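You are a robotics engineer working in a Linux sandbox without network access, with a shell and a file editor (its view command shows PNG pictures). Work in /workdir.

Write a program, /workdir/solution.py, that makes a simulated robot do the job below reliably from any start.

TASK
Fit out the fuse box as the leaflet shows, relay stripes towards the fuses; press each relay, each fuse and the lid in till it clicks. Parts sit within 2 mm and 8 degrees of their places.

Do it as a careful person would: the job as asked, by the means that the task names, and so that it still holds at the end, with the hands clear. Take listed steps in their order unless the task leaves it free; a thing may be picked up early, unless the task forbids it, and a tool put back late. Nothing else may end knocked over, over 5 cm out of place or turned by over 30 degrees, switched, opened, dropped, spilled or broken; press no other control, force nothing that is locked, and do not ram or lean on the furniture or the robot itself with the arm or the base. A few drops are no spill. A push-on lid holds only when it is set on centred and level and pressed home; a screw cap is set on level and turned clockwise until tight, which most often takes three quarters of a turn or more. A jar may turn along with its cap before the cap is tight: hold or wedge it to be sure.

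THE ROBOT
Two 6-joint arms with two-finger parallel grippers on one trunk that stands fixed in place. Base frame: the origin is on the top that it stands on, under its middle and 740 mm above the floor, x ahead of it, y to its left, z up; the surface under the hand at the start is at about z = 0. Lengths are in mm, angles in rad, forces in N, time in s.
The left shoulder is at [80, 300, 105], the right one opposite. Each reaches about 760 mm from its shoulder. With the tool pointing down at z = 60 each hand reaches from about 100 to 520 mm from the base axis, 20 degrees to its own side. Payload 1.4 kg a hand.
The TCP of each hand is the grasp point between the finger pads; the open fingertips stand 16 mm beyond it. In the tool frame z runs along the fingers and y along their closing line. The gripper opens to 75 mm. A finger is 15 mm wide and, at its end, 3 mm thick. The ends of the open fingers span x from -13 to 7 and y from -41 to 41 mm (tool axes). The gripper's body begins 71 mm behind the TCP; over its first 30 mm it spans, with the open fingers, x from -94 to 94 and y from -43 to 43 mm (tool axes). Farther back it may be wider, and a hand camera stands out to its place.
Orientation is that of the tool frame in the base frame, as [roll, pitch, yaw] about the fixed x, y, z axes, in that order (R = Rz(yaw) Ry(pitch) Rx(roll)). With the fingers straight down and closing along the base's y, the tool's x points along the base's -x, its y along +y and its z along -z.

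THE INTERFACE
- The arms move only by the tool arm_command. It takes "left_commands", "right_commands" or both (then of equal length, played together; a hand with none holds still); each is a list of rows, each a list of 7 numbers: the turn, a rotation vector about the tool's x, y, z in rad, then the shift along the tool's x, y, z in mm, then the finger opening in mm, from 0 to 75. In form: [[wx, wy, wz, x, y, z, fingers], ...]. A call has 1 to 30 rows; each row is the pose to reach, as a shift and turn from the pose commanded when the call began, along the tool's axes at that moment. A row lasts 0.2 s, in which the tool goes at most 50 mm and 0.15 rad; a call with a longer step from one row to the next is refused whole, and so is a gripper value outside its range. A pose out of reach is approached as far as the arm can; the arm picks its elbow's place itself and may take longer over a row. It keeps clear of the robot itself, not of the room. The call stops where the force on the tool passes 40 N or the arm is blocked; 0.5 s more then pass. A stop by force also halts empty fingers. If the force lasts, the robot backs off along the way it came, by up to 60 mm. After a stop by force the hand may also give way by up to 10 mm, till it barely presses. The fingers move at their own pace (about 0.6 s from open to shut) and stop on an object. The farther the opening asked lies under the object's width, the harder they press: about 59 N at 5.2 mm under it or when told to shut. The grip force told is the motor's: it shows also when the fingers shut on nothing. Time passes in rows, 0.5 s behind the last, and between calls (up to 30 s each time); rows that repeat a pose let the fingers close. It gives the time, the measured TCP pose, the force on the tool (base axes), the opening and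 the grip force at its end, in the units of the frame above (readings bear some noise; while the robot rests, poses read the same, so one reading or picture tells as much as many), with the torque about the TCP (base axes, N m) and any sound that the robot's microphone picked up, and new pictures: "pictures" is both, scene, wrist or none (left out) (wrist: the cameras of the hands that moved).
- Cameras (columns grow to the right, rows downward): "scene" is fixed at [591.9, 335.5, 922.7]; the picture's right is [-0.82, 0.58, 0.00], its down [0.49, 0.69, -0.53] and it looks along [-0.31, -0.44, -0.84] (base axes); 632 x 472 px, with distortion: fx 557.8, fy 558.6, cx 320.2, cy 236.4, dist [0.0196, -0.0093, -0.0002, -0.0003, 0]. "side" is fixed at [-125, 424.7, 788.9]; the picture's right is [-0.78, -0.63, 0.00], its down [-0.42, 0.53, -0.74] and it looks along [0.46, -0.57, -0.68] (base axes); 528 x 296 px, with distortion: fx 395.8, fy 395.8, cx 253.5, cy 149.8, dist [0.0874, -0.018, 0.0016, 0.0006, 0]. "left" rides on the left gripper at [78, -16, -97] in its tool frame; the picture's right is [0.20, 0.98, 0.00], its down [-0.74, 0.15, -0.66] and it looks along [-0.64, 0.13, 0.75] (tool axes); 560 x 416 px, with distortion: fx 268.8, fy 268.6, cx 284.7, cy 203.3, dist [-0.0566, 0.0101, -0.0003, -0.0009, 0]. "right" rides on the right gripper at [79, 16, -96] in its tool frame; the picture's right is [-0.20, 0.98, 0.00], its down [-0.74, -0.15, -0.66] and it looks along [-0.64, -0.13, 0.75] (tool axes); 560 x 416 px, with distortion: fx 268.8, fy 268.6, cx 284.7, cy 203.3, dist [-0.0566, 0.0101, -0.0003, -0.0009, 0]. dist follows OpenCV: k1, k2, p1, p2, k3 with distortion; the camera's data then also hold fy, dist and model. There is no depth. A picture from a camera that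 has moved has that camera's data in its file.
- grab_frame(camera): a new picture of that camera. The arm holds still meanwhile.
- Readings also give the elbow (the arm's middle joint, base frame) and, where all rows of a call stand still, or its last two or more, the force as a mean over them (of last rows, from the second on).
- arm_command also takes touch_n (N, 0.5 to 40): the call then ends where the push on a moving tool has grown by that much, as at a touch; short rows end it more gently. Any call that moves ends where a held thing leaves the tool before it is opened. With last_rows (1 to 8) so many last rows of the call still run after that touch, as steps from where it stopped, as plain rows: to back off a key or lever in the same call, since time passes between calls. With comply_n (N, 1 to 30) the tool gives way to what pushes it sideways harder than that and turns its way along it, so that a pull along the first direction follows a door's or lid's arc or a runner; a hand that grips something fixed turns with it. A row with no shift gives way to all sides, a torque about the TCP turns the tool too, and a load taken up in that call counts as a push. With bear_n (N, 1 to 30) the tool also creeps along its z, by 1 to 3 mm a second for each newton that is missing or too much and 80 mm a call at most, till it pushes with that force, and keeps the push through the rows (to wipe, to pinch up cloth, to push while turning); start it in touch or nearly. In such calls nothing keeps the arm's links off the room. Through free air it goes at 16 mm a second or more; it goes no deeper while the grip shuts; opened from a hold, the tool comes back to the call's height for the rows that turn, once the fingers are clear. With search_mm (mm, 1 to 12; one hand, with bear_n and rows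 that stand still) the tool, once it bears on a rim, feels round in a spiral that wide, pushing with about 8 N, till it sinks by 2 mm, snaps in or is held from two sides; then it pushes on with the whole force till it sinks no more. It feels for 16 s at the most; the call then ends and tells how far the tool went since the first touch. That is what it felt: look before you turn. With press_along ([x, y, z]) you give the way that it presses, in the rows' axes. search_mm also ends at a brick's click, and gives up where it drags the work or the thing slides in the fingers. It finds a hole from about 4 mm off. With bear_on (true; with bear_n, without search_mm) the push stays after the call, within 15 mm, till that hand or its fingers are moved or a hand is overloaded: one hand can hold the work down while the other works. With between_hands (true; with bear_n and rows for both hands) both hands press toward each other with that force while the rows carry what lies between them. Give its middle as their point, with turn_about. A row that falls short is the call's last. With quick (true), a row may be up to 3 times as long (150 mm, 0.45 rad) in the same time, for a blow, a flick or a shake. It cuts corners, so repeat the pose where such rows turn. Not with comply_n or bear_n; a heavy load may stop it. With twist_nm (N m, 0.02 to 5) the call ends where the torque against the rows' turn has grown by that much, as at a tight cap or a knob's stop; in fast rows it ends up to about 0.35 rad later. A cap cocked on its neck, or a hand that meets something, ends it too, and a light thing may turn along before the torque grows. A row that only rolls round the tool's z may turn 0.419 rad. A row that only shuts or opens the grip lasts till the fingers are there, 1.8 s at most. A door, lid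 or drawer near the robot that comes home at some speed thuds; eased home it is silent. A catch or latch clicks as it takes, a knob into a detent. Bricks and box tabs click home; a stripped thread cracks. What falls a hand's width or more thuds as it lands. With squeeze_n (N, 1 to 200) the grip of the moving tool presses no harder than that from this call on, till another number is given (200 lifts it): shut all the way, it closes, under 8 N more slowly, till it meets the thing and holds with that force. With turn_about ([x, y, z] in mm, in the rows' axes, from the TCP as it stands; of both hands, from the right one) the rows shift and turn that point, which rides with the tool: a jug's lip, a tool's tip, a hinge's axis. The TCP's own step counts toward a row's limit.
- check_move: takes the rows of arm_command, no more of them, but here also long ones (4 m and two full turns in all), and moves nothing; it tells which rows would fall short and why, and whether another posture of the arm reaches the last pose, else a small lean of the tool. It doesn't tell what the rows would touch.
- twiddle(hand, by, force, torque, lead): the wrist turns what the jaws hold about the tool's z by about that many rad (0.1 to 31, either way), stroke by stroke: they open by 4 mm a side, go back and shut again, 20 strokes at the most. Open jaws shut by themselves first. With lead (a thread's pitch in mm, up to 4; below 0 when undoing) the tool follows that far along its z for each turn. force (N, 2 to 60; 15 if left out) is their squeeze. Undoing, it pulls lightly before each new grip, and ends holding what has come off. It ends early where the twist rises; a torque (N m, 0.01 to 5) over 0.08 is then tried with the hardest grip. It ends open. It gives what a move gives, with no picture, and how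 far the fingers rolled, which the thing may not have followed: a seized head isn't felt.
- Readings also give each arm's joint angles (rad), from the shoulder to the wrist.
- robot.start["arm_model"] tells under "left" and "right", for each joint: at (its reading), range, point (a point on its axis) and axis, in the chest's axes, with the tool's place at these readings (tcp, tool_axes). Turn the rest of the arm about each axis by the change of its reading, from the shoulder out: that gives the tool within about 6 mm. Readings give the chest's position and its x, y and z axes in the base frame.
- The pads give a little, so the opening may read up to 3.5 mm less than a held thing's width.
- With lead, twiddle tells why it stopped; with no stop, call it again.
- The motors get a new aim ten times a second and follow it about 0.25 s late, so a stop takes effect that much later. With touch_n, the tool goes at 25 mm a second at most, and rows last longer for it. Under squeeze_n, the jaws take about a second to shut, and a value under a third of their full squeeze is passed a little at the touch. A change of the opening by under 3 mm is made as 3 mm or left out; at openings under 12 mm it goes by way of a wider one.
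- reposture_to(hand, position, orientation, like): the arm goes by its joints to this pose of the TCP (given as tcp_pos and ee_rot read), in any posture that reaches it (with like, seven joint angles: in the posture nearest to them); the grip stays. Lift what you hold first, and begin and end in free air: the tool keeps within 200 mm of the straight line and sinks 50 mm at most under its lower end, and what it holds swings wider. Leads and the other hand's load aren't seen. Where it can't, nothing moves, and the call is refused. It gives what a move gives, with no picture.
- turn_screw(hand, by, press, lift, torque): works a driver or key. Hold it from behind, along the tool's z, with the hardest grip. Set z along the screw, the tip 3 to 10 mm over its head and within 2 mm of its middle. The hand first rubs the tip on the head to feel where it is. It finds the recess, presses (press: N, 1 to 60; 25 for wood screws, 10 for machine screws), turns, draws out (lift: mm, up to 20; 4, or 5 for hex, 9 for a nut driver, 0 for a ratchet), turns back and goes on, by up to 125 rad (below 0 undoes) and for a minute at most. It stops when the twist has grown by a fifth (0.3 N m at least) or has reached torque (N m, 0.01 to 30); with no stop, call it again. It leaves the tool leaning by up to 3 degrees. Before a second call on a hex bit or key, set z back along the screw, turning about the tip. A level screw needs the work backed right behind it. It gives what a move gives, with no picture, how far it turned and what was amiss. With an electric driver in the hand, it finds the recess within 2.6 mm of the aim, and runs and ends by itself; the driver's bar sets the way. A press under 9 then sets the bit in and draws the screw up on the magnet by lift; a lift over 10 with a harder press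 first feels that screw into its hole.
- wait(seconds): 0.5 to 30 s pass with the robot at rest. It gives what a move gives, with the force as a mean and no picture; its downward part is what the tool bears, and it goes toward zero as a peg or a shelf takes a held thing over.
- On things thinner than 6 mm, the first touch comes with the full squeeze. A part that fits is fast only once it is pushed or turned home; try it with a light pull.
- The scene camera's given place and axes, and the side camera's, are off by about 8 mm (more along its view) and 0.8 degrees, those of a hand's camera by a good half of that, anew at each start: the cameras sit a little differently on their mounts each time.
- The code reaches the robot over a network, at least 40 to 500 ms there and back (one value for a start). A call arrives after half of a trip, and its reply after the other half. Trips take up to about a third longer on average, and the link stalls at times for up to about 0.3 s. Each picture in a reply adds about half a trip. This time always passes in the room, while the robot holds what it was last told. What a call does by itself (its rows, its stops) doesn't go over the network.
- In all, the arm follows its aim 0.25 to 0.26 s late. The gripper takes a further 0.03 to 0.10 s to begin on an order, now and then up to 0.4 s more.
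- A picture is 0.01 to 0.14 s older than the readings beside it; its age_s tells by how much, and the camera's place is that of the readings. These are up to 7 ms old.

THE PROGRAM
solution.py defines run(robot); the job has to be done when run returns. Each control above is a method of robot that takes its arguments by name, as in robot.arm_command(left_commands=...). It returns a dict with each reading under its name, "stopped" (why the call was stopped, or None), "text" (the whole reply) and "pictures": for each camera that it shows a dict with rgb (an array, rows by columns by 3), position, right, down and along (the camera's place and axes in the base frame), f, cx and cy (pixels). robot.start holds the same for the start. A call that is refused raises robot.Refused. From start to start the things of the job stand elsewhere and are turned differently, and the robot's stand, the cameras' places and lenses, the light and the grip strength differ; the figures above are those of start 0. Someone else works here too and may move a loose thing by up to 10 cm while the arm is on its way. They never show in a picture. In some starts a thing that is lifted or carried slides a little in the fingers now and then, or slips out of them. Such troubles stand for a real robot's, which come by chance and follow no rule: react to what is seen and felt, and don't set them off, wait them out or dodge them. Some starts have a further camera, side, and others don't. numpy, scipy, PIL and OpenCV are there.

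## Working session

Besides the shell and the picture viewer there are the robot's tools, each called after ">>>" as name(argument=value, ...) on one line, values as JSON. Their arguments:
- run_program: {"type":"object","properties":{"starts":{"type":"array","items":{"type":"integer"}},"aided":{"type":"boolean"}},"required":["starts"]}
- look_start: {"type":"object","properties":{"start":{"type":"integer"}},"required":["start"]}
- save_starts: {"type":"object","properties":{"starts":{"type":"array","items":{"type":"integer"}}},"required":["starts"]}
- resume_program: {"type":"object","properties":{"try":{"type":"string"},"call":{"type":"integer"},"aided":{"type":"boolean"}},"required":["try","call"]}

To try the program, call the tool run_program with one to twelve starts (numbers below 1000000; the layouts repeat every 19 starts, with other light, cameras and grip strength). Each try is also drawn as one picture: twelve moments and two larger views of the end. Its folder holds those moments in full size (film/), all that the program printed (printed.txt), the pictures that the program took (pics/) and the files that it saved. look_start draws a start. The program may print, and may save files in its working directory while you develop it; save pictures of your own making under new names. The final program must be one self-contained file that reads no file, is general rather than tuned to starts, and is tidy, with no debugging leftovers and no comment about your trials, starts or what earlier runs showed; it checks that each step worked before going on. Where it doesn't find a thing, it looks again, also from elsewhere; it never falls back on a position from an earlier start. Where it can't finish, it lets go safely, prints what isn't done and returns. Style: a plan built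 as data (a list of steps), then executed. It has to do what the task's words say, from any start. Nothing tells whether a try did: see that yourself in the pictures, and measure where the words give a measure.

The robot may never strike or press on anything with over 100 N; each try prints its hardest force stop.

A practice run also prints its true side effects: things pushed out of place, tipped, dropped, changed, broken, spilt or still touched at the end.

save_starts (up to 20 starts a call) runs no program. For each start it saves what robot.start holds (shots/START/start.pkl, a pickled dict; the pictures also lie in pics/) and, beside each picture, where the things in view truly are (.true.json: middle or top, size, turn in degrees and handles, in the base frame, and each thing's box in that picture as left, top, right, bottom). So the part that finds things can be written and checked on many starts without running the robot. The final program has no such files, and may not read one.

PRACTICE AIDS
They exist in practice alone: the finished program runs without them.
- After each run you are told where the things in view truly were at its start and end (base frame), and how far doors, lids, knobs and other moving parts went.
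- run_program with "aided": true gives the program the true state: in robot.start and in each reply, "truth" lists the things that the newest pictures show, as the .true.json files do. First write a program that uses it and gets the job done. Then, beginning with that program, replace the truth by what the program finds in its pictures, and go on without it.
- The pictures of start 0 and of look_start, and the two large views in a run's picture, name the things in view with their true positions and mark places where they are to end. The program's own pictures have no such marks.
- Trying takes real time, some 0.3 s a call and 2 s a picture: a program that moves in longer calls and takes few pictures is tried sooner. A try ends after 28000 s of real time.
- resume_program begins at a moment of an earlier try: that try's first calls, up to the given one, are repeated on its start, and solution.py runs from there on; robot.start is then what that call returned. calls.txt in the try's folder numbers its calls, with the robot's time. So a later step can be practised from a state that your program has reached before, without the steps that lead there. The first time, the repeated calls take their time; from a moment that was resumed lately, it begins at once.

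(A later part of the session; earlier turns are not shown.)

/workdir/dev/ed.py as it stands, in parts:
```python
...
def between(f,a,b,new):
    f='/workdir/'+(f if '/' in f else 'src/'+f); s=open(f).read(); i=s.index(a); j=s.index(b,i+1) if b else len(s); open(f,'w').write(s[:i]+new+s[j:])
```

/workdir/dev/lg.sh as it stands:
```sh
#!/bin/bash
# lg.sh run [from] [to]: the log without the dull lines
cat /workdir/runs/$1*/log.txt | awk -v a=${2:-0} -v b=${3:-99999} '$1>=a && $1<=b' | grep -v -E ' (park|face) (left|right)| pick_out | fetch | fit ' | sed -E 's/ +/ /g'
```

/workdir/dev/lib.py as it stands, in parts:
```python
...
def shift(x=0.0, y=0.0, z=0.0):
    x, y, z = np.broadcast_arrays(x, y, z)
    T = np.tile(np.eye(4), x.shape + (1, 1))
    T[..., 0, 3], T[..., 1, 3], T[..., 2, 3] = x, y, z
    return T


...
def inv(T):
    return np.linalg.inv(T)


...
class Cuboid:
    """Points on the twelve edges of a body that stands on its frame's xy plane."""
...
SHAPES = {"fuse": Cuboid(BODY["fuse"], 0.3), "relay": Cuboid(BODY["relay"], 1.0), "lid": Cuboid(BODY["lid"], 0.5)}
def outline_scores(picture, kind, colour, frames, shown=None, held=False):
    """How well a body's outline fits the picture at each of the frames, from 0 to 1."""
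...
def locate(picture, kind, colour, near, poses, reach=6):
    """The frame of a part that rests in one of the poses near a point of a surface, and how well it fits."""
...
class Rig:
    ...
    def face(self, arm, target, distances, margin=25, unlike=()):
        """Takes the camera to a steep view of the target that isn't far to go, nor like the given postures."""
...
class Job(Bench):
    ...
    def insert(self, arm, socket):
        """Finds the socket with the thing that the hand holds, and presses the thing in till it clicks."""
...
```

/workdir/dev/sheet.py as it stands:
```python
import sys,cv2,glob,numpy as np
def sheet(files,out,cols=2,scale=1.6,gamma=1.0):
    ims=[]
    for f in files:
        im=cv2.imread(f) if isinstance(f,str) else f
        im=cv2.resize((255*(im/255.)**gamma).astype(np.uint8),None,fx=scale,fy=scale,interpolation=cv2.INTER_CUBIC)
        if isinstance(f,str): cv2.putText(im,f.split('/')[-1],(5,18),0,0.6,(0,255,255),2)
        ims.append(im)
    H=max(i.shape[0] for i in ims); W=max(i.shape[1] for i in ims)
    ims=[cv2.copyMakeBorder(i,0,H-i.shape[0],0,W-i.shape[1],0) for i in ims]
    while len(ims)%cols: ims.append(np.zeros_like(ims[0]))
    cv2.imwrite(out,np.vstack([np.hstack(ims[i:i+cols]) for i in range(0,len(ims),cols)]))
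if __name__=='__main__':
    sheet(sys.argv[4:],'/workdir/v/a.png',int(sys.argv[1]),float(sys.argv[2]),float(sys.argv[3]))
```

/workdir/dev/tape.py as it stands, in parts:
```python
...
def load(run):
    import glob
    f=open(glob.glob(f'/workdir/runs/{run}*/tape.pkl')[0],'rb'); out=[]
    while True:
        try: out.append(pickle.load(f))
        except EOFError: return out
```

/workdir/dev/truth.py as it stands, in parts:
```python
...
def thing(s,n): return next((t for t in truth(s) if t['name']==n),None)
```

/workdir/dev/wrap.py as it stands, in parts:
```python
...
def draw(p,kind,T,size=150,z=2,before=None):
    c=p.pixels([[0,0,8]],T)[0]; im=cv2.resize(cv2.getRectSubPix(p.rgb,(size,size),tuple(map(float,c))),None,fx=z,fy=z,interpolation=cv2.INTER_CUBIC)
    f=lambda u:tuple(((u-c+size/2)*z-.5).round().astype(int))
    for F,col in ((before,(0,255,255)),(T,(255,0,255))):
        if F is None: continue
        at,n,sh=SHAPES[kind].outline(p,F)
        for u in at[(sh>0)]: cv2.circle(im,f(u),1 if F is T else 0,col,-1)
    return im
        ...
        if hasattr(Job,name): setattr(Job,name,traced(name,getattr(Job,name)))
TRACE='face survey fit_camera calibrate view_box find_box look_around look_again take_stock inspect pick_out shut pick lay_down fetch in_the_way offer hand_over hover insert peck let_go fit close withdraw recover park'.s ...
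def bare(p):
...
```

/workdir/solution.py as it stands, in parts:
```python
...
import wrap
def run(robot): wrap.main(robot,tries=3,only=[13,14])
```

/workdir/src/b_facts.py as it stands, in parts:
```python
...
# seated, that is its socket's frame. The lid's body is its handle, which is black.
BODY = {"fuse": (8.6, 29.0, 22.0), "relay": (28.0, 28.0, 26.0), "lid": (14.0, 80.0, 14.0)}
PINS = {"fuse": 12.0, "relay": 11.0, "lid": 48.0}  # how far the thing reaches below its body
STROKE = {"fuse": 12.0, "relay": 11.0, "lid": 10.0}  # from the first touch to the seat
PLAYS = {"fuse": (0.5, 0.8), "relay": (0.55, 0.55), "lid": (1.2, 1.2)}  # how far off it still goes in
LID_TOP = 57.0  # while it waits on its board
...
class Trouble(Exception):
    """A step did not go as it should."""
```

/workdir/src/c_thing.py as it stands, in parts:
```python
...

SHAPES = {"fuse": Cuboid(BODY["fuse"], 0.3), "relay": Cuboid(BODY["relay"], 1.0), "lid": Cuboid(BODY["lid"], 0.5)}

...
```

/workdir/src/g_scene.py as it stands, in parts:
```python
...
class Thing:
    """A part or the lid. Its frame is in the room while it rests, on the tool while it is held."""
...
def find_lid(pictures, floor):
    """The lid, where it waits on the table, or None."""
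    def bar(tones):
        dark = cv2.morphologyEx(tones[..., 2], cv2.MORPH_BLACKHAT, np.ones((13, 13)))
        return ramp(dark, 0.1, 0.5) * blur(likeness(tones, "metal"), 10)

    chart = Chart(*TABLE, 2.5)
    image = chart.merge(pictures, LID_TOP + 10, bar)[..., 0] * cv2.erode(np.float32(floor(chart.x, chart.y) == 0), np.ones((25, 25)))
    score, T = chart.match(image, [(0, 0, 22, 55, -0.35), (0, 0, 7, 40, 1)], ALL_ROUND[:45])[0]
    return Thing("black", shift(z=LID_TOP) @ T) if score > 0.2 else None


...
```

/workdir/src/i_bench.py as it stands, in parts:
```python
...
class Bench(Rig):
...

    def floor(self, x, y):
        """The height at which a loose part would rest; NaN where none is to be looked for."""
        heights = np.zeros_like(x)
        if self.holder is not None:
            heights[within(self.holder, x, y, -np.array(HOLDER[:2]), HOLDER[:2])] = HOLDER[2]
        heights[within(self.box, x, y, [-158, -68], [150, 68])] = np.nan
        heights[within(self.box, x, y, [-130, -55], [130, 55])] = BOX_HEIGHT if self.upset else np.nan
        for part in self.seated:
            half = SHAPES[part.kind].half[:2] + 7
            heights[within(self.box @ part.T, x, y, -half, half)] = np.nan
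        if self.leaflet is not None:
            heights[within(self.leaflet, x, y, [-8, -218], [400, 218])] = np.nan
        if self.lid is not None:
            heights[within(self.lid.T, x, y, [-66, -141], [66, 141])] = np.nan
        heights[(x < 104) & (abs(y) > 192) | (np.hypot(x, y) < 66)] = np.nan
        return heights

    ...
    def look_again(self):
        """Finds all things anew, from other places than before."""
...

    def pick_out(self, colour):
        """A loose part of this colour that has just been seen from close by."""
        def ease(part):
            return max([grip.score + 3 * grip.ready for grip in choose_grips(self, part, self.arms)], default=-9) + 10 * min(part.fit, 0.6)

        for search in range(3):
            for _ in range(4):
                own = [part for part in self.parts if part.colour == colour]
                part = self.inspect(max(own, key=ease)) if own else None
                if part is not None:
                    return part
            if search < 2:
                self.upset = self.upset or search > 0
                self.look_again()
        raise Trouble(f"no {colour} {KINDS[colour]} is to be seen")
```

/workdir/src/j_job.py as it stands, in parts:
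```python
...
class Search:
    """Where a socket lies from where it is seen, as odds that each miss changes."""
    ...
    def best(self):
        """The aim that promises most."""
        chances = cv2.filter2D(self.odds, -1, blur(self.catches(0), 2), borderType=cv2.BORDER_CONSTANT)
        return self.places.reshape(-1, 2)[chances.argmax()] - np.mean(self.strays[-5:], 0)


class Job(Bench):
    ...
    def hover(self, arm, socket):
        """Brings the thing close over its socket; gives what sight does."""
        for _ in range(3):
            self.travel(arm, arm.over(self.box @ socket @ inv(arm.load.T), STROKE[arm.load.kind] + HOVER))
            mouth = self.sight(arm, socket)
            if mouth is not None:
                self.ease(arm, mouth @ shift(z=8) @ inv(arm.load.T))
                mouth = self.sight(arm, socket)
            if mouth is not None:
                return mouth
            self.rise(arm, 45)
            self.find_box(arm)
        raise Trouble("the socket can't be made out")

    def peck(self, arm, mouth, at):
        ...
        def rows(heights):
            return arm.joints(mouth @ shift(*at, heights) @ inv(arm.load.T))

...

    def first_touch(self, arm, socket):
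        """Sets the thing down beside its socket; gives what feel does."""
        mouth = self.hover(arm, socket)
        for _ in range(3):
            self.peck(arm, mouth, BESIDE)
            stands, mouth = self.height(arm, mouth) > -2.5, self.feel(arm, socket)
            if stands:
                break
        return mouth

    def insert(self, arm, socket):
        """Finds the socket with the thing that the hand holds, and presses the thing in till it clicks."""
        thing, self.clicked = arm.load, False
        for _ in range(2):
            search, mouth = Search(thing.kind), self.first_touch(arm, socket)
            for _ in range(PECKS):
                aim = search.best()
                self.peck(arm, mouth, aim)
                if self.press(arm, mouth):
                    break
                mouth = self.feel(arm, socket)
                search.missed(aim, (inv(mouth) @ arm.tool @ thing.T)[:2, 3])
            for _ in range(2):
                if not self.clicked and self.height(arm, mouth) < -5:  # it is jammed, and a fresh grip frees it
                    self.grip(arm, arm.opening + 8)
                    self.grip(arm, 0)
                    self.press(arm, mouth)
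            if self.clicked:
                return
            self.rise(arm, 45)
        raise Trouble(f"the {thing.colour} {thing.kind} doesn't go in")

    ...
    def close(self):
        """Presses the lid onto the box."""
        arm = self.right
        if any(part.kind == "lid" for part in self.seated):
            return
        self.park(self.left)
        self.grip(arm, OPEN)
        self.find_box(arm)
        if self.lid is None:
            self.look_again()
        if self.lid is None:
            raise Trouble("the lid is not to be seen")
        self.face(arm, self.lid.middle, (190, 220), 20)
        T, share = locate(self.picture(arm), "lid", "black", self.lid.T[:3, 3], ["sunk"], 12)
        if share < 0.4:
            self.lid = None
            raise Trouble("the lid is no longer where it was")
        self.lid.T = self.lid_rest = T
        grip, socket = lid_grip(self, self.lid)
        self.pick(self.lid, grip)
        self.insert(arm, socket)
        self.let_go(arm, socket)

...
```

```bash
cd /workdir; dev/lg.sh 030_start14 90 | cut -c1-150 | tail -62; dev/lg.sh 030_start18 80 | cut -c1-150 | grep -v "^ *[0-9]* [0-9.]* at \[" | tail -62
```

```text
 90 194.2 view_box right pic 8
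 90 194.2 -> True
 92 198.0 pick <black [ 379.8 -428.6 63.7] z[0. 0. 1.] fit1.00> <grip right w14 o36 ready1 s9.0>
 95 201.9 follow moved [ 0. -0. -0. 0. -0.8 -0.6] <black [ 380.1 -427.9 63.1] z[ 0. -0. 1.] fit1.00> true clear lid [ 382. -424. 40.]
 97 209.5 shut right <black [ 380.1 -427.9 63.1] z[ 0. -0. 1.] fit1.00> [ 0. 0. 159.8 380.1 -427.9 56.1] 14.00
 100 212.3 held black moved [ 0. -0. 0. -0.1 0.1 -0.1] share 0.42 at [ 378.2 -427.6 115.1] true clear lid [ 380. -423. 92.]
 100 212.3 insert right [ -0. -0. -90. 0. 0. 38.]
 100 212.3 hover right [ -0. -0. -90. 0. 0. 38.]
 102 216.9 held black moved [ 0. -0. 0. -0.1 0.2 -0.1] share 0.46 at [ 336.5 -155.4 147.9] true clear lid [ 331. -159. 125.]
 103 221.0 at [-0.1 -1.6 3.1] deg [-0.8 -0.2 0.1] F [-0.3 -0.3 -2.1]
 104 221.0 held black moved [-0. 0. -0. 0.1 0.1 0.1] share 0.47 at [ 334.7 -153.7 108.1] true clear lid [ 329. -156. 86.]
 104 221.0 -> [ 0.1 0.1 -76.5 336.6 -154.3 98.1]
 104 221.0 peck right [ 0.1 0.1 -76.5 336.6 -154.3 98.1] [2.2 2.2]
 105 222.3 at [ 6.4 2.5 -0. ] deg [-0.4 -0.2 -0.8] F [ 0.4 0.7 -1.5]
 106 226.9 at [ 0.6 4. -6.3] deg [ 0.2 0.4 -0.2] F [ 0. 0.3 -0.7]
 107 226.9 held black moved [-0. -0. 0. -0.2 0.2 -0.1] share 0.70 at [ 340.7 -153.8 99. ] true clear lid [ 336. -156. 76.]
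 107 226.9 felt [-0.5 -2.8 -0. ] mouth moved [ 1. 6.9 -6.1]
 107 226.9 peck right [ 0.1 0. -76.6 343.6 -153.6 92. ] [2.2 2.2]
 108 228.3 at [ 2.2 -0.4 -0.5] deg [-0.7 0.7 -0.5] F [-2.4 -0.2 -3.5]
 109 233.0 at [ 0.9 -0.8 -3.5] deg [-0.6 0.4 -0.2] F [0.9 3.2 5.3]
 110 233.0 held black moved [-0. 0. 0. 0.2 -0.1 0.2] share 0.63 at [ 342.9 -154.8 95.2] true clear lid [ 337. -156. 73.]
 110 233.0 felt [-0.9 -4.9 0. ] mouth moved [ 1.9 3.9 -3.8]
 110 233.0 peck right [ 0.1 0. -76.7 347.8 -154.5 88.2] [2.2 2.2]
 111 234.3 at [ 1.1 -4.1 2.1] deg [-1.2 1.2 -0.3] F [-3.5 0. -1.3]
 112 238.9 at [-0.5 -4.5 1. ] deg [-1. 0.7 -0.1] F [-1.4 0.4 3.8]
 113 238.9 held black moved [ 0. 0. 0. -0.1 -0.1 -0.1] share 0.54 at [ 343.5 -155.2 96.3] true clear lid [ 337. -156. 74.]
 113 238.9 felt [-0.6 -3.3 -0. ] mouth moved [ 0.1 -1.1 1.1]
 113 238.9 peck right [ 0.1 -0.1 -76.8 346.7 -154.9 89.3] [0. 0.]
 114 240.3 at [ 0.1 -3.5 0.6] deg [-1.1 0.7 -0.3] F [2.1 1.7 0.2]
 115 244.9 at [-1.1 -3.8 -1.3] deg [-0.7 0.4 -0. ] F [-0.2 2. 2.9]
 116 246.9 at [-1.6 -4.8 -2.8] deg [-0.4 0. 0. ] F [-0.2 0.6 8.5]
 117 248.9 at [-2. -5.2 -3.2] deg [-0.5 -0.1 0.2] F [ 1.4 0.5 16. ]
 118 250.9 !! arm_command stopped: None heard: snap
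 118 250.9 at [-2.3 -5.4 -4.7] deg [-0.3 -0. 0.2] F [ 1.6 0. 19.7]
 119 252.9 at [-3.2 -5. -3.1] deg [0. 0.1 0.3] F [1.2 0.2 4.8]
 120 254.9 at [-3.5 -5.2 -2.9] deg [0. 0.1 0.3] F [-2.9 -1.8 -2.3]
 120 254.9 let_go right [ -0. -0. -90. 0. 0. 38.]
 122 257.5 === STEP 14 hands clear
 122 257.5 withdraw
 122 257.5 recover
 156 341.0 take_stock list19
 158 359.5 pick <black [ 315.6 -358.5 63.4] z[0. 0. 1.] fit1.00> <grip right w14 o36 ready1 s9.0>
 161 365.6 follow moved [-0. 0. 0.1 1.5 0.8 -0.6] <black [ 315.5 -356.8 62.7] z[0. 0. 1.] fit1.00> true clear lid [ 311. -355. 40.]
 163 373.9 shut right <black [ 315.5 -356.8 62.7] z[0. 0. 1.] fit1.00> [ -0. 0. 65.2 315.5 -356.8 55.7] 14.00
 166 377.1 held black moved [ 0. -0. -0. 0.2 0.2 0.1] share 0.61 at [ 314.6 -356.6 113.7] true clear lid [ 309. -354. 91.]
 166 377.1 insert right [ 0. 0. 90. 0. 0. 38.]
 166 377.1 hover right [ 0. 0. 90. 0. 0. 38.]
 168 380.4 held black moved [ 0. -0. 0. 0. 0.2 0. ] share 0.59 at [270.2 -60.1 150.2] true clear lid [267. -57. 127.]
 170 384.9 held black moved [ 0. 0. -0. 0.1 -0.1 0. ] share 0.63 at [270.7 -63.1 107.4] true clear lid [266. -60. 85.]
 170 384.9 -> [ 0.1 -0.2 49.8 270.8 -61.1 98.1]
 170 384.9 peck right [ 0.1 -0.2 49.8 270.8 -61.1 98.1] [2.2 2.2]
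 173 391.6 held black moved [ 0. 0. -0. 0. -0.1 0. ] share 0.56 at [272.4 -60.7 97.8] true clear lid [269. -59. 75.]
 173 391.6 felt [ 2.4 5. -0. ] mouth moved [-1.1 -6.1 -7.3]
 173 391.6 peck right [ 0.2 -0.2 50. 274.8 -65.8 90.8] [2.2 2.2]
 176 398.2 held black moved [ 0. -0. 0. -0.1 0.1 -0.1] share 0.63 at [274.8 -62.7 94.8] true clear lid [270. -60. 72.]
 176 398.2 felt [ 2.9 5.5 -0. ] mouth moved [-0.5 -3.6 -3. ]
 176 398.2 peck right [ 0. -0.2 49.9 277.2 -68.5 87.8] [2.2 2.2]
 179 404.9 held black moved [ 0. -0. 0. -0.1 0.1 -0. ] share 0.60 at [276. -64.4 95.1] true clear lid [270. -60. 73.]
 179 404.9 felt [ 2.2 4.6 -0. ] mouth moved [ 0.2 -1. 0.3]
 179 404.9 peck right [ 0.1 -0.3 49.8 278. -69. 88.1] [0. 0.]
 184 415.9 held black moved [ 0. -0. 0. 0. -0. 0.] share 0.60 at [275.1 -64.2 94.5] true clear lid [270. -60. 72.]
 184 415.9 felt [2.1 5.5 0. ] mouth moved [-0.3 -0.2 -0.6]
 184 415.9 peck right [ 0. -0.2 49.8 278. -69.4 87.5] [-0.7 -1.8]
 189 427.0 held black moved [ 0. -0. 0. 0. 0.1 0. ] share 0.62 at [275.3 -64.3 94.7] true clear lid [270. -60. 72.]
 189 427.0 felt [ 2.2 5.5 -0. ] mouth moved [ 0. -0.2 0.3]
 189 427.0 peck right [ -0. -0.2 49.8 278.1 -69.5 87.7] [-1.3 -3.2]
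 194 438.1 held black moved [ 0. -0. 0. 0. -0. 0.] share 0.60 at [274.5 -63.8 94.6] true clear lid [270. -60. 72.]
 194 438.1 felt [ 2.1 5.5 -0. ] mouth moved [ 0. 1. -0.1]
 194 438.1 peck right [ -0. -0.2 49.9 277.4 -68.9 87.6] [-1.7 -4.3]
 199 449.1 held black moved [ 0. -0. 0. 0. -0. 0.] share 0.60 at [274.4 -64. 94.6] true clear lid [270. -60. 72.]
 199 449.1 felt [ 1.9 5.7 -0. ] mouth moved [-0.1 -0.2 -0. ]
 199 449.1 peck right [ -0.1 -0.2 49.9 277.5 -69. 87.6] [-2.4 -6.3]
 204 460.1 held black moved [ 0. -0. 0. 0.1 -0.1 0.1] share 0.57 at [273.7 -63.2 94.5] true clear lid [270. -60. 72.]
 204 460.1 felt [ 1.9 5.9 -0. ] mouth moved [ 0.1 0.8 -0.1]
 204 460.1 peck right [ -0.1 -0.2 50. 276.9 -68.5 87.5] [-3.3 -8.8]
 209 471.1 held black moved [ 0. -0. 0. -0. 0. -0.] share 0.57 at [274.1 -63.1 94.7] true clear lid [270. -60. 72.]
 209 471.1 felt [2.3 5.6 0. ] mouth moved [0.1 0.1 0.2]
 209 471.1 peck right [ -0. -0.2 50.1 276.9 -68.3 87.7] [ -3.9 -10.6]
 214 482.2 held black moved [ 0. -0. 0. 0. -0. 0.] share 0.51 at [274. -63.7 94.7] true clear lid [270. -61. 72.]
 214 482.2 felt [1.6 5.8 0. ] mouth moved [ 0.1 -0.5 -0. ]
 214 482.2 peck right [ -0. -0.2 50. 277.4 -68.6 87.7] [ -4.5 -12.4]
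 219 493.3 held black moved [ 0. 0. -0. -0.4 -0.1 -0.3] share 0.57 at [278.3 -67.6 98.1] true clear lid [274. -64. 76.]
 219 493.3 felt [ 1. -4.5 -0. ] mouth moved [0.4 4.5 3.4]
 219 493.3 peck right [ -0.1 -0.2 50.2 274.1 -65.3 91.1] [ -4.9 -12.2]
 224 504.3 held black moved [-0. 0. -0. -0.1 0.2 -0.1] share 0.64 at [281.6 -69.7 98.2] true clear lid [277. -66. 76.]
 224 504.3 felt [ 1.4 -8.7 0. ] mouth moved [0.1 0.2 0.1]
 224 504.3 peck right [ -0. -0.2 50.2 274. -65.1 91.1] [ -5.4 -10.9]
 229 515.4 held black moved [-0. 0. -0. 0. 0.1 0. ] share 0.61 at [282.5 -70.9 98.3] true clear lid [278. -67. 76.]
 229 515.4 felt [ 1.1 -9.8 0. ] mouth moved [ 0. -0.4 0.1]
 230 517.7 hover right [ 0. 0. 90. 0. 0. 38.]
 232 518.9 held black moved [-0. 0. 0. -0.3 0.1 -0.2] share 0.52 at [269. -61.5 147. ] true clear lid [265. -58. 124.]
 234 523.4 held black moved [-0. 0. -0. 0.4 -0.1 0.3] share 0.59 at [269.8 -62.2 109. ] true clear lid [264. -59. 86.]
 234 523.4 -> [ 0.1 -0.2 49.9 270.8 -60.7 98.3]
 234 523.4 peck right [ 0.1 -0.2 49.9 270.8 -60.7 98.3] [2.2 2.2]
 237 530.1 held black moved [-0. 0. 0. -0. 0. -0.] share 0.60 at [272.3 -59.4 104.9] true clear lid [267. -56. 83.]
 237 530.1 felt [ 2. -0.1 -0. ] mouth moved [ 0. -0.4 -0.4]
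 237 530.1 peck right [ 0.2 -0.2 49.8 271.1 -60.9 97.9] [0. 0.]
 241 541.1 !! arm_command stopped: None heard: snap
 243 545.5 let_go right [ 0. 0. 90. 0. 0. 38.]
 245 548.4 === STEP 14 hands clear
 245 548.4 withdraw
 245 548.4 recover
```

```bash
cd /workdir; dev/lg.sh 030_start18 75 160 | cut -c1-150 | grep -v "part <[rygbowt][^l]" | head -20; ls runs/030_start18/o runs/030_start14/o | head -20; ls runs/030_start18/pics | sed -n '28,45p'; cat dev/crop.py | head -20; cat dev/sh.py
```

```text
 88 189.4 TROUBLE no place to look from
 93 198.3 TROUBLE no place to look from
 97 207.0 TROUBLE no place to look from
 97 207.0 take_stock list33
 97 207.0 part <blue [265.4 395.5 3.7] z[0.7 0.7 0. ] fit0.72>
 97 207.0 part <black [ 311.2 -356.2 64. ] z[0. 0. 1.] fit1.00>
 98 222.5 === STEP 13 lid
 98 222.5 close
 98 222.5 find_box right
 100 227.3 view_box right pic 8
 100 227.3 -> True
 103 234.6 TROUBLE the lid is no longer where it was
 103 234.6 recover
 103 234.6 close
 103 234.6 find_box right
 106 242.4 view_box right pic 8
 106 242.4 -> True
 106 242.4 look_again
 106 242.4 look_around left ()
 117 260.6 TROUBLE no place to look from
runs/030_start14/o:
0095_follow.jpg
0100_held0.jpg
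0102_held0.jpg
0104_held0.jpg
0107_held0.jpg
0110_held0.jpg
0113_held0.jpg

runs/030_start18/o:
0161_follow.jpg
0166_held0.jpg
0168_held0.jpg
0170_held0.jpg
0173_held0.jpg
0176_held0.jpg
0179_held0.jpg
0184_held0.jpg
0189_held0.jpg
0194_held0.jpg
037_right.png
043_left.json
043_left.png
047_left.json
047_left.png
050_left.json
050_left.png
054_left.json
054_left.png
057_left.json
057_left.png
061_left.json
061_left.png
063_left.json
063_left.png
066_left.json
066_left.png
068_left.json
import sys,cv2,glob,numpy as np
from sheet import sheet
# crop.py run cols scale x0 x1 y0 y1 [numbers...]
run,cols,k=sys.argv[1],int(sys.argv[2]),float(sys.argv[3]); x0,x1,y0,y1=map(int,sys.argv[4:8]); ns=[int(a) for a in sys.argv[8:]]
fs=[f for f in sorted(glob.glob(f'/workdir/runs/{run}*/pics/*.png')) if (int(f.split('/')[-1].split('_')[0]) in ns if ns else not f.split('/')[-1].startswith('000'))]
ims=[]
for f in fs:
    im=cv2.resize(cv2.imread(f)[y0:y1,x0:x1],None,fx=k,fy=k,interpolation=cv2.INTER_CUBIC); cv2.putText(im,f.split('/')[-1][:-4],(5,18),0,.6,(0,255,255),2); ims.append(im)
sheet(ims,'/workdir/v/a.png',cols,1)
import glob,cv2,numpy as np,sys
def sheet(fs,cols,out='/workdir/v/a.png'):
    ims=[cv2.imread(f) if isinstance(f,str) else f for f in fs]
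    while len(ims)%cols: ims.append(ims[0]*0)
    cv2.imwrite(out,np.vstack([np.hstack(ims[i:i+cols]) for i in range(0,len(ims),cols)]))
def rng(run,a,b,pat=''): return [f for f in sorted(glob.glob(f'/workdir/runs/{run}/o/*{pat}*')) if a<=int(f.split('/')[-1][:4])<=b]
if __name__=='__main__':
    fs=[]
    for a in sys.argv[2:]:
        r,x,y,*p=a.split(':'); fs+=rng(r,int(x),int(y),*p)
    sheet(fs,int(sys.argv[1])); print(len(fs))
```

```bash
cd /workdir; ls runs/030_start18/pics | grep -E "^(10[0-4]|15[5-9]|16[0-9]).*png"; python3 - <<'E'
import cv2,glob,numpy as np
fs=sorted(glob.glob('/workdir/runs/030_start18/pics/*right.png'))
fs=[f for f in fs if int(f.split('/')[-1][:3]) in (102,103,104,158,159,161,162,170,171)]
print(fs)
ims=[cv2.imread(f) for f in fs[:4]]
while len(ims)<4: ims.append(ims[0]*0)
cv2.imwrite('/workdir/v/a.png',np.vstack([np.hstack(ims[:2]),np.hstack(ims[2:])]))
E
```

```text
102_right.png
155_left.png
157_left.png
162_right.png
165_right.png
167_right.png
['/workdir/runs/030_start18/pics/102_right.png', '/workdir/runs/030_start18/pics/162_right.png', '/workdir/runs/030_start18/pics/170_right.png']
```

View /workdir/v/a.png

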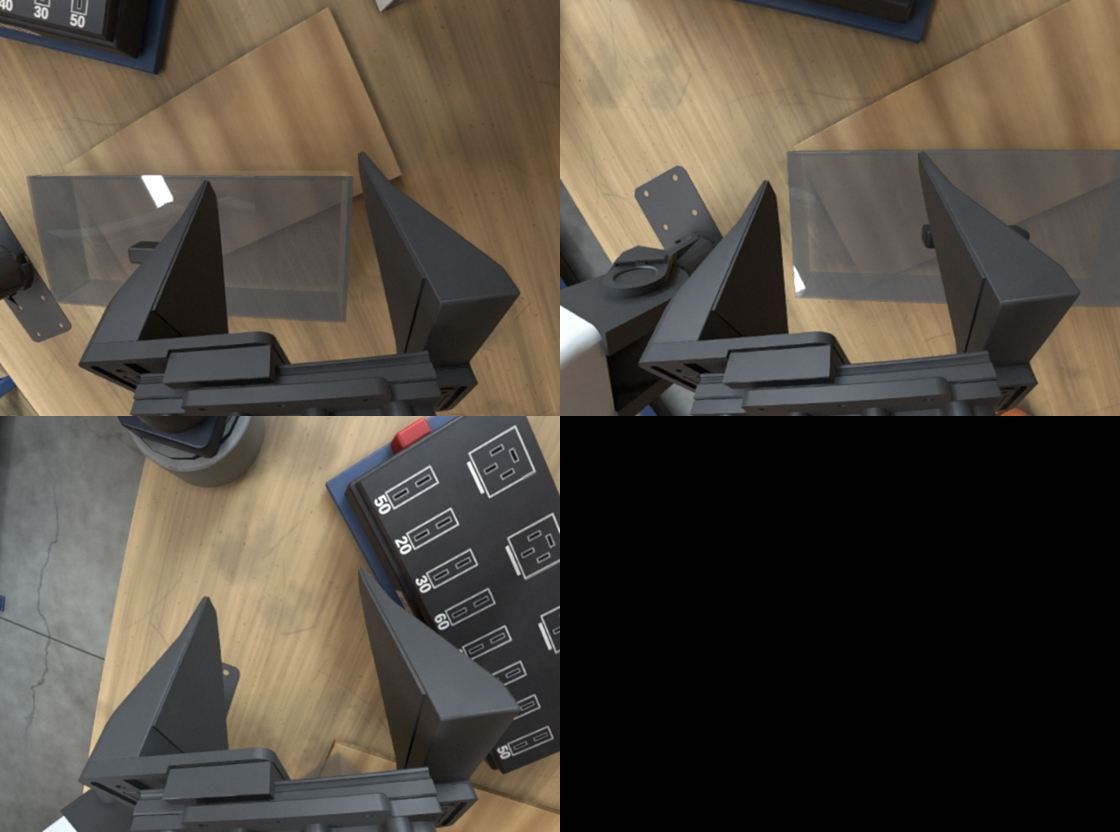

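```bash
cd /workdir; ls runs/030_start18/pics/*.png | sed 's/.*\///' | tr '\n' ' '; grep -n "grab" runs/030_start18/calls.txt | sed -n '30,40p' | cut -c1-80; python3 - <<'E'
import sys,pickle; sys.path.insert(0,'/workdir/dev')
from lib import *
import wrap
ims=[]
for f in('030_start18/d/0161_follow','030_start14/d/0095_follow'):
    p,c,T=pickle.load(open(f'/workdir/runs/{f}.pkl','rb')); ims.append(wrap.draw(p,'lid',T,260,2))
for f in('030_start18/d/0170_held','030_start14/d/0104_held'):
    p,c,T,tool=pickle.load(open(f'/workdir/runs/{f}.pkl','rb')); ims.append(wrap.draw(p,'lid',tool@T,260,2))
cv2.imwrite('/workdir/v/a.png',np.vstack([np.hstack(ims[:2]),np.hstack(ims[2:])])[...,::-1])
E
```

```text
000_left.png 000_right.png 000_scene.png 000_side.png 001_left.png 002_right.png 009_right.png 012_right.png 018_right.png 022_right.png 025_right.png 030_right.png 032_right.png 037_right.png 043_left.png 047_left.png 050_left.png 054_left.png 057_left.png 061_left.png 063_left.png 066_left.png 068_left.png 070_left.png 074_left.png 078_left.png 080_left.png 084_left.png 089_left.png 091_left.png 093_left.png 099_right.png 102_right.png 105_right.png 109_right.png 111_right.png 114_right.png 117_right.png 119_right.png 121_right.png 125_right.png 129_right.png 132_right.png 138_left.png 140_left.png 142_left.png 145_left.png 147_left.png 149_left.png 151_left.png 155_left.png 157_left.png 162_right.png 165_right.png 167_right.png 170_right.png 174_right.png 176_right.png 178_right.png 182_right.png 184_right.png 186_right.png 188_right.png 191_right.png 194_right.png 199_right.png 202_right.png 204_right.png 207_right.png 210_right.png 214_right.png 219_right.png 225_right.png 230_right.png 235_right.png 241_right.png 246_right.png 252_right.png 257_right.png 263_right.png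 268_right.png 271_right.png 273_right.png 276_right.png 83:83 178.1 s grab_frame
86:86 185.3 s grab_frame
88:88 189.7 s grab_frame
91:91 193.2 s grab_frame
93:93 198.6 s grab_frame
95:95 200.9 s grab_frame
97:97 207.3 s grab_frame
100:100 227.5 s grab_frame
103:103 234.9 s grab_frame
106:106 242.7 s grab_frame
111:111 251.1 s grab_frame
```

View /workdir/v/a.png

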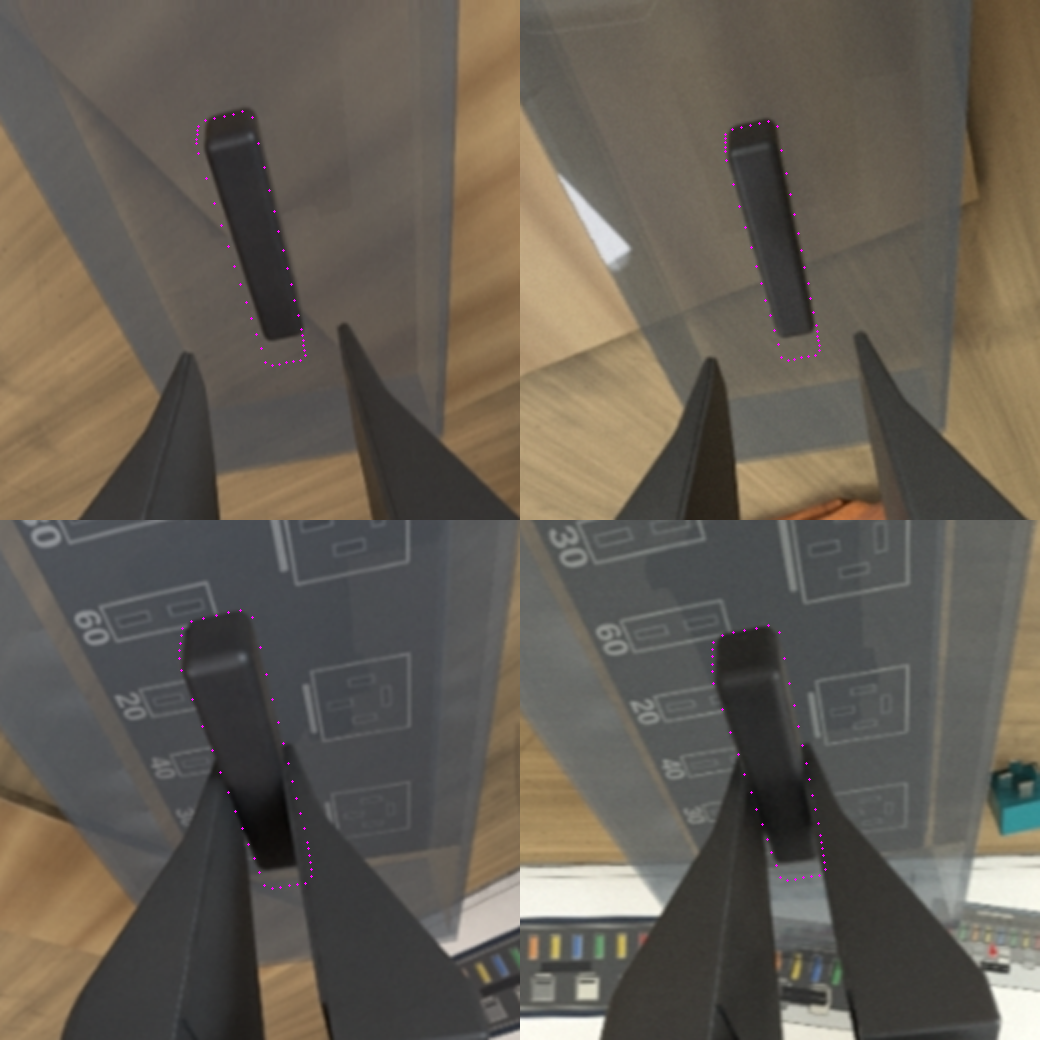

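```bash
cd /workdir; python3 - <<'E'
import sys,pickle; sys.path.insert(0,'/workdir/dev')
from lib import *
import lib,wrap
np.set_printoptions(precision=1,suppress=True)
for size in((14,70,14),(14,70,15),(14,70,16),(13,70,15),(14,72,14),(14,68,14)):
  for r in (0.5,1.5):
    lib.SHAPES['lid']=Cuboid(size,r); o=[]
    for f,tr in(('030_start18/d/0161_follow',(311,-355)),('030_start14/d/0095_follow',(382,-424))):
        p,c,T=pickle.load(open(f'/workdir/runs/{f}.pkl','rb')); T,s=locate(p,'lid','black',np.r_[T[:2,3],57],['sunk'],9); o+=[T[:3,3]-[*tr,57],round(s,2),round(outline_scores(p,'lid','black',T[None])[0],2)]
    print(size,r,*o)
E
cp runs/030_start18/pics/129_right.png v/a.png
```

```text
(14, 70, 14) 0.5 [-0.1  0.4 -1.1] 0.95 0.75 [-0.1  1.1 -0.3] 0.94 0.54
(14, 70, 14) 1.5 [-0.9  0.9  0.4] 0.91 0.76 [0.3 1.8 1. ] 0.96 0.56
(14, 70, 15) 0.5 [ 0.3  0.1 -2.5] 0.94 0.75 [-0.3  0.6 -1.6] 0.96 0.55
(14, 70, 15) 1.5 [-0.4  0.6 -1.1] 0.99 0.76 [ 0.1  1.3 -0.3] 1.0 0.57
(14, 70, 16) 0.5 [-1.2  1.1 -1.5] 0.73 0.59 [-0.3  0.5 -2.4] 0.9 0.52
(14, 70, 16) 1.5 [ 0.   0.3 -2.6] 0.97 0.76 [-0.1  0.9 -1.7] 0.99 0.57
(13, 70, 15) 0.5 [ 0.5 -0.  -2.7] 0.96 0.85 [ 0.4  2.1 -0.4] 0.77 0.57
(13, 70, 15) 1.5 [ 0.1  0.2 -2.2] 0.99 0.86 [-0.2  0.8 -1.3] 1.0 0.71
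(14, 72, 14) 0.5 [-0.9  0.8 -1.2] 0.73 0.64 [-0.   1.3 -1. ] 0.75 0.43
(14, 72, 14) 1.5 [-0.7  0.6 -0.9] 0.75 0.67 [-0.7 -0.1 -2. ] 0.91 0.6
(14, 68, 14) 0.5 [-1.6  1.4  1.2] 0.84 0.71 [0.4 2.  0.4] 0.8 0.54
(14, 68, 14) 1.5 [-1.6  1.3  0.3] 0.82 0.74 [-0.7 -0.5 -0.4] 0.86 0.56
```

View /workdir/v/a.png

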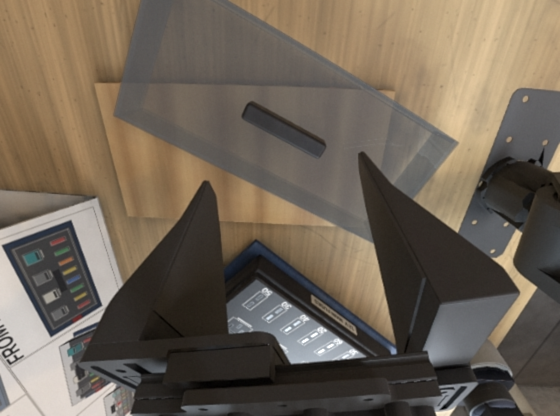

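```bash
cd /workdir; dev/e.sh <<'E'
sub('b_facts.py','"lid": (14.0, 80.0, 14.0)','"lid": (14.0, 70.0, 14.0)')
sub('b_facts.py','"lid": (1.2, 1.2)}  # how far off it still goes in','"lid": (2.0, 2.0)}  # how far off it still goes in\nDROOP = {"fuse": 0.0, "relay": 0.0, "lid": 5.0}  # of an arm that carries it')
sub('c_thing.py','Cuboid(BODY["lid"], 0.5)','Cuboid(BODY["lid"], 1.2)')
sub('g_scene.py','[(0, 0, 22, 55, -0.35), (0, 0, 7, 40, 1)]','[(0, 0, 22, 50, -0.35), (0, 0, 7, 35, 1)]')
sub('j_job.py','- np.mean(self.strays[-5:], 0)','- np.clip(np.mean(self.strays[-5:], 0), -1.5, 1.5)')
sub('j_job.py','mouth @ shift(z=8) @ inv(arm.load.T))','mouth @ shift(z=8 + DROOP[arm.load.kind]) @ inv(arm.load.T))')
sub('j_job.py','mouth @ shift(*at, heights) @ inv(arm.load.T))','mouth @ shift(*at, np.add(heights, DROOP[arm.load.kind])) @ inv(arm.load.T))')
sub('j_job.py','''            search, mouth = Search(thing.kind), self.first_touch(arm, socket)
''','''            search, mouth = Search(thing.kind), self.hover(arm, socket)
            if thing.kind != "lid":
                mouth = self.first_touch(arm, socket, mouth)
''')
sub('j_job.py','''    def first_touch(self, arm, socket):
        """Sets the thing down beside its socket; gives what feel does."""
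        mouth = self.hover(arm, socket)
''','''    def first_touch(self, arm, socket, mouth):
        """Sets a part down beside its socket; gives what feel does."""
''')
between('j_job.py','        if self.lid is None:\n            self.look_again()','        grip, socket = lid_grip','''        self.inspect_lid()
        self.lid_rest = self.lid.T
''')
sub('i_bench.py','    def pick_out(','''    def inspect_lid(self):
        """Looks closely at the lid where it was; failing that, all over the table."""
        arm, postures = self.right, []
        for look in range(4):
            if self.lid is None or look == 2:
                self.look_again()
            if self.lid is None:
                break
            self.face(arm, self.lid.middle, (200, 240), 20, postures[-1:])
            postures.append(arm.q)
            picture = self.picture(arm)
            for lid in (self.lid, find_lid([picture], self.floor)):
                T, share = locate(picture, "lid", "black", lid.T[:3, 3], ["sunk"], 9) if lid else (None, 0)
                if share > 0.55:
                    self.lid = Thing("black", T)
                    return
        raise Trouble("the lid is not to be seen")

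    def pick_out(''')
sub('i_bench.py','''        if self.lid is not None:
            heights[within''','''        if self.lid is not None and not lid:
            heights[within''')
sub('i_bench.py','''    def floor(self, x, y):
        """The height at which a loose part would rest; NaN where none is to be looked for."""''','''    def floor(self, x, y, lid=False):
        """The height at which a loose part, or the lid, would rest; NaN where none is to be looked for."""''')
sub('g_scene.py','floor(chart.x, chart.y) == 0','floor(chart.x, chart.y, True) == 0')
sub('dev/wrap.py','inspect pick_out','inspect inspect_lid pick_out')
E
sed -i 's/,only=\[13,14\]//' solution.py; cat solution.py
```

```text
import sys
sys.path.insert(0,'/workdir/dev')
import wrap
def run(robot): wrap.main(robot,tries=3)
```

>>> run_program(starts=[1,4], aided=true)

```text
start 1: the program ran to its end; ended at 2068 s after 1020 calls; force stops 0; side effects: none; picture: runs/031_start1/film.png
truly, at the start (base frame, mm): fuse box middle [356.0, -124.0, 25.0], turned -174.0 degrees; red fuse middle [120.0, 232.0, 4.0], turned 155.0 degrees; yellow fuse middle [407.0, 27.0, 4.0], turned -86.0 degrees; green fuse middle [531.0, 89.0, 4.0], turned 135.0 degrees; yellow fuse middle [187.0, 36.0, 4.0], turned 97.0 degrees; orange fuse middle [324.0, 163.0, 24.0], turned 90.0 degrees; green fuse middle [324.0, 118.0, 24.0], turned 90.0 degrees; red fuse middle [445.0, 295.0, 4.0], turned -106.0 degrees; grey relay middle [387.0, 172.0, 28.0], turned 90.0 degrees; white relay middle [387.0, 108.0, 28.0], turned 90.0 degrees; grey relay middle [517.0, 205.0, 14.0], turned -123.0 degrees; teal relay middle [338.0, 296.0, 14.0], turned -61.0 degrees; clear lid middle [309.0, -408.0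, 40.0], turned 153.0 degrees; lid board middle [306.0, -383.0, 5.0], turned -102.0 degrees; fuse and relay board middle [355.0, 140.0, 10.0], turned -90.0 degrees; red plug middle [257.0, 472.0, 8.0], turned 0.0 degrees
truly, at the end (base frame, mm): fuse box middle [356.0, -124.0, 25.0], turned -174.0 degrees; red fuse middle [245.0, -109.0, 55.0], turned 6.0 degrees; yellow fuse middle [338.0, -99.0, 55.0], turned 6.0 degrees; green fuse middle [399.0, -92.0, 54.0], turned -174.0 degrees; blue fuse middle [369.0, -96.0, 55.0], turned -174.0 degrees; yellow fuse middle [430.0, -89.0, 55.0], turned -174.0 degrees; orange fuse middle [307.0, -102.0, 55.0], turned 6.0 degrees; green fuse middle [276.0, -105.0, 55.0], turned 6.0 degrees; red fuse middle [461.0, -86.0, 55.0], turned 6.0 degrees; grey relay middle [328.0, -157.0, 58.0], turned 6.0 degrees; white relay middle [390.0, -151.0, 58.0], turned 6.0 degrees; grey relay middle [452.0, -144.0, 58.0], turned 6.0 degrees; teal relay middle [267.0, -163.0, 58.0], turned 6.0 degrees; clear lid middle [296.0, -409.0, 40.0], turned 153.0 degrees; red plug middle [257.0, 472.0, 8.0], turned 0.0 degrees; lid board middle [306.0, -383.0, 5.0], turned -102.0 degrees
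lid: the box is not to be seen
lid: the box is not to be seen
lid: the box is not to be seen
GAVE UP at 13 lid call 1013

start 4: the program ran to its end; ended at 2450 s after 1109 calls; force stops 0; side effects: none; picture: runs/031_start4/film.png
truly, at the start (base frame, mm): fuse box middle [310.0, -90.0, 25.0], turned -90.0 degrees; red fuse middle [585.0, 264.0, 4.0], turned -74.0 degrees; yellow fuse middle [184.0, 18.0, 4.0], turned -116.0 degrees; green fuse middle [101.0, 29.0, 4.0], turned 96.0 degrees; blue fuse middle [371.0, 348.0, 4.0], turned -91.0 degrees; yellow fuse middle [436.0, 6.0, 4.0], turned 47.0 degrees; orange fuse middle [324.0, 213.0, 24.0], turned 90.0 degrees; green fuse middle [324.0, 168.0, 24.0], turned 90.0 degrees; red fuse middle [496.0, 64.0, 4.0], turned -107.0 degrees; grey relay middle [387.0, 222.0, 28.0], turned 90.0 degrees; white relay middle [387.0, 158.0, 28.0], turned 90.0 degrees; grey relay middle [168.0, 291.0, 14.0], turned 156.0 degrees; teal relay middle [272.0, 306.0, 14.0], turned 166.0 degrees; clear lid middle [350.0, -360.0, 40.0], turned 173.0 degrees; lid board middle [362.0, -392.0, 5.0], turned -90.0 degrees; fuse and relay board middle [355.0, 190.0, 10.0], turned -90.0 degrees
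truly, at the end (base frame, mm): fuse box middle [310.0, -90.0, 25.0], turned -90.0 degrees; red fuse middle [283.0, 18.0, 55.0], turned 90.0 degrees; yellow fuse middle [283.0, -13.0, 55.0], turned 90.0 degrees; green fuse middle [283.0, -44.0, 55.0], turned -90.0 degrees; blue fuse middle [283.0, -75.0, 55.0], turned 90.0 degrees; yellow fuse middle [283.0, -106.0, 55.0], turned -90.0 degrees; orange fuse middle [283.0, -137.0, 55.0], turned 90.0 degrees; green fuse middle [283.0, -168.0, 55.0], turned -90.0 degrees; red fuse middle [283.0, -198.0, 55.0], turned -90.0 degrees; grey relay middle [340.0, 3.0, 58.0], turned 90.0 degrees; white relay middle [340.0, -59.0, 58.0], turned 89.0 degrees; grey relay middle [340.0, -121.0, 58.0], turned 90.0 degrees; teal relay middle [340.0, -183.0, 58.0], turned 89.0 degrees; clear lid middle [338.0, -360.0, 40.0], turned 172.0 degrees; lid board middle [362.0, -392.0, 5.0], turned -90.0 degrees; red plug middle [257.0, 522.0, 8.0], turned 0.0 degrees
fuse 8, red: the fingers shut to 22 mm on the red fuse
lid: the socket can't be made out
lid: the socket can't be made out
lid: the socket can't be made out
GAVE UP at 13 lid call 1103
```

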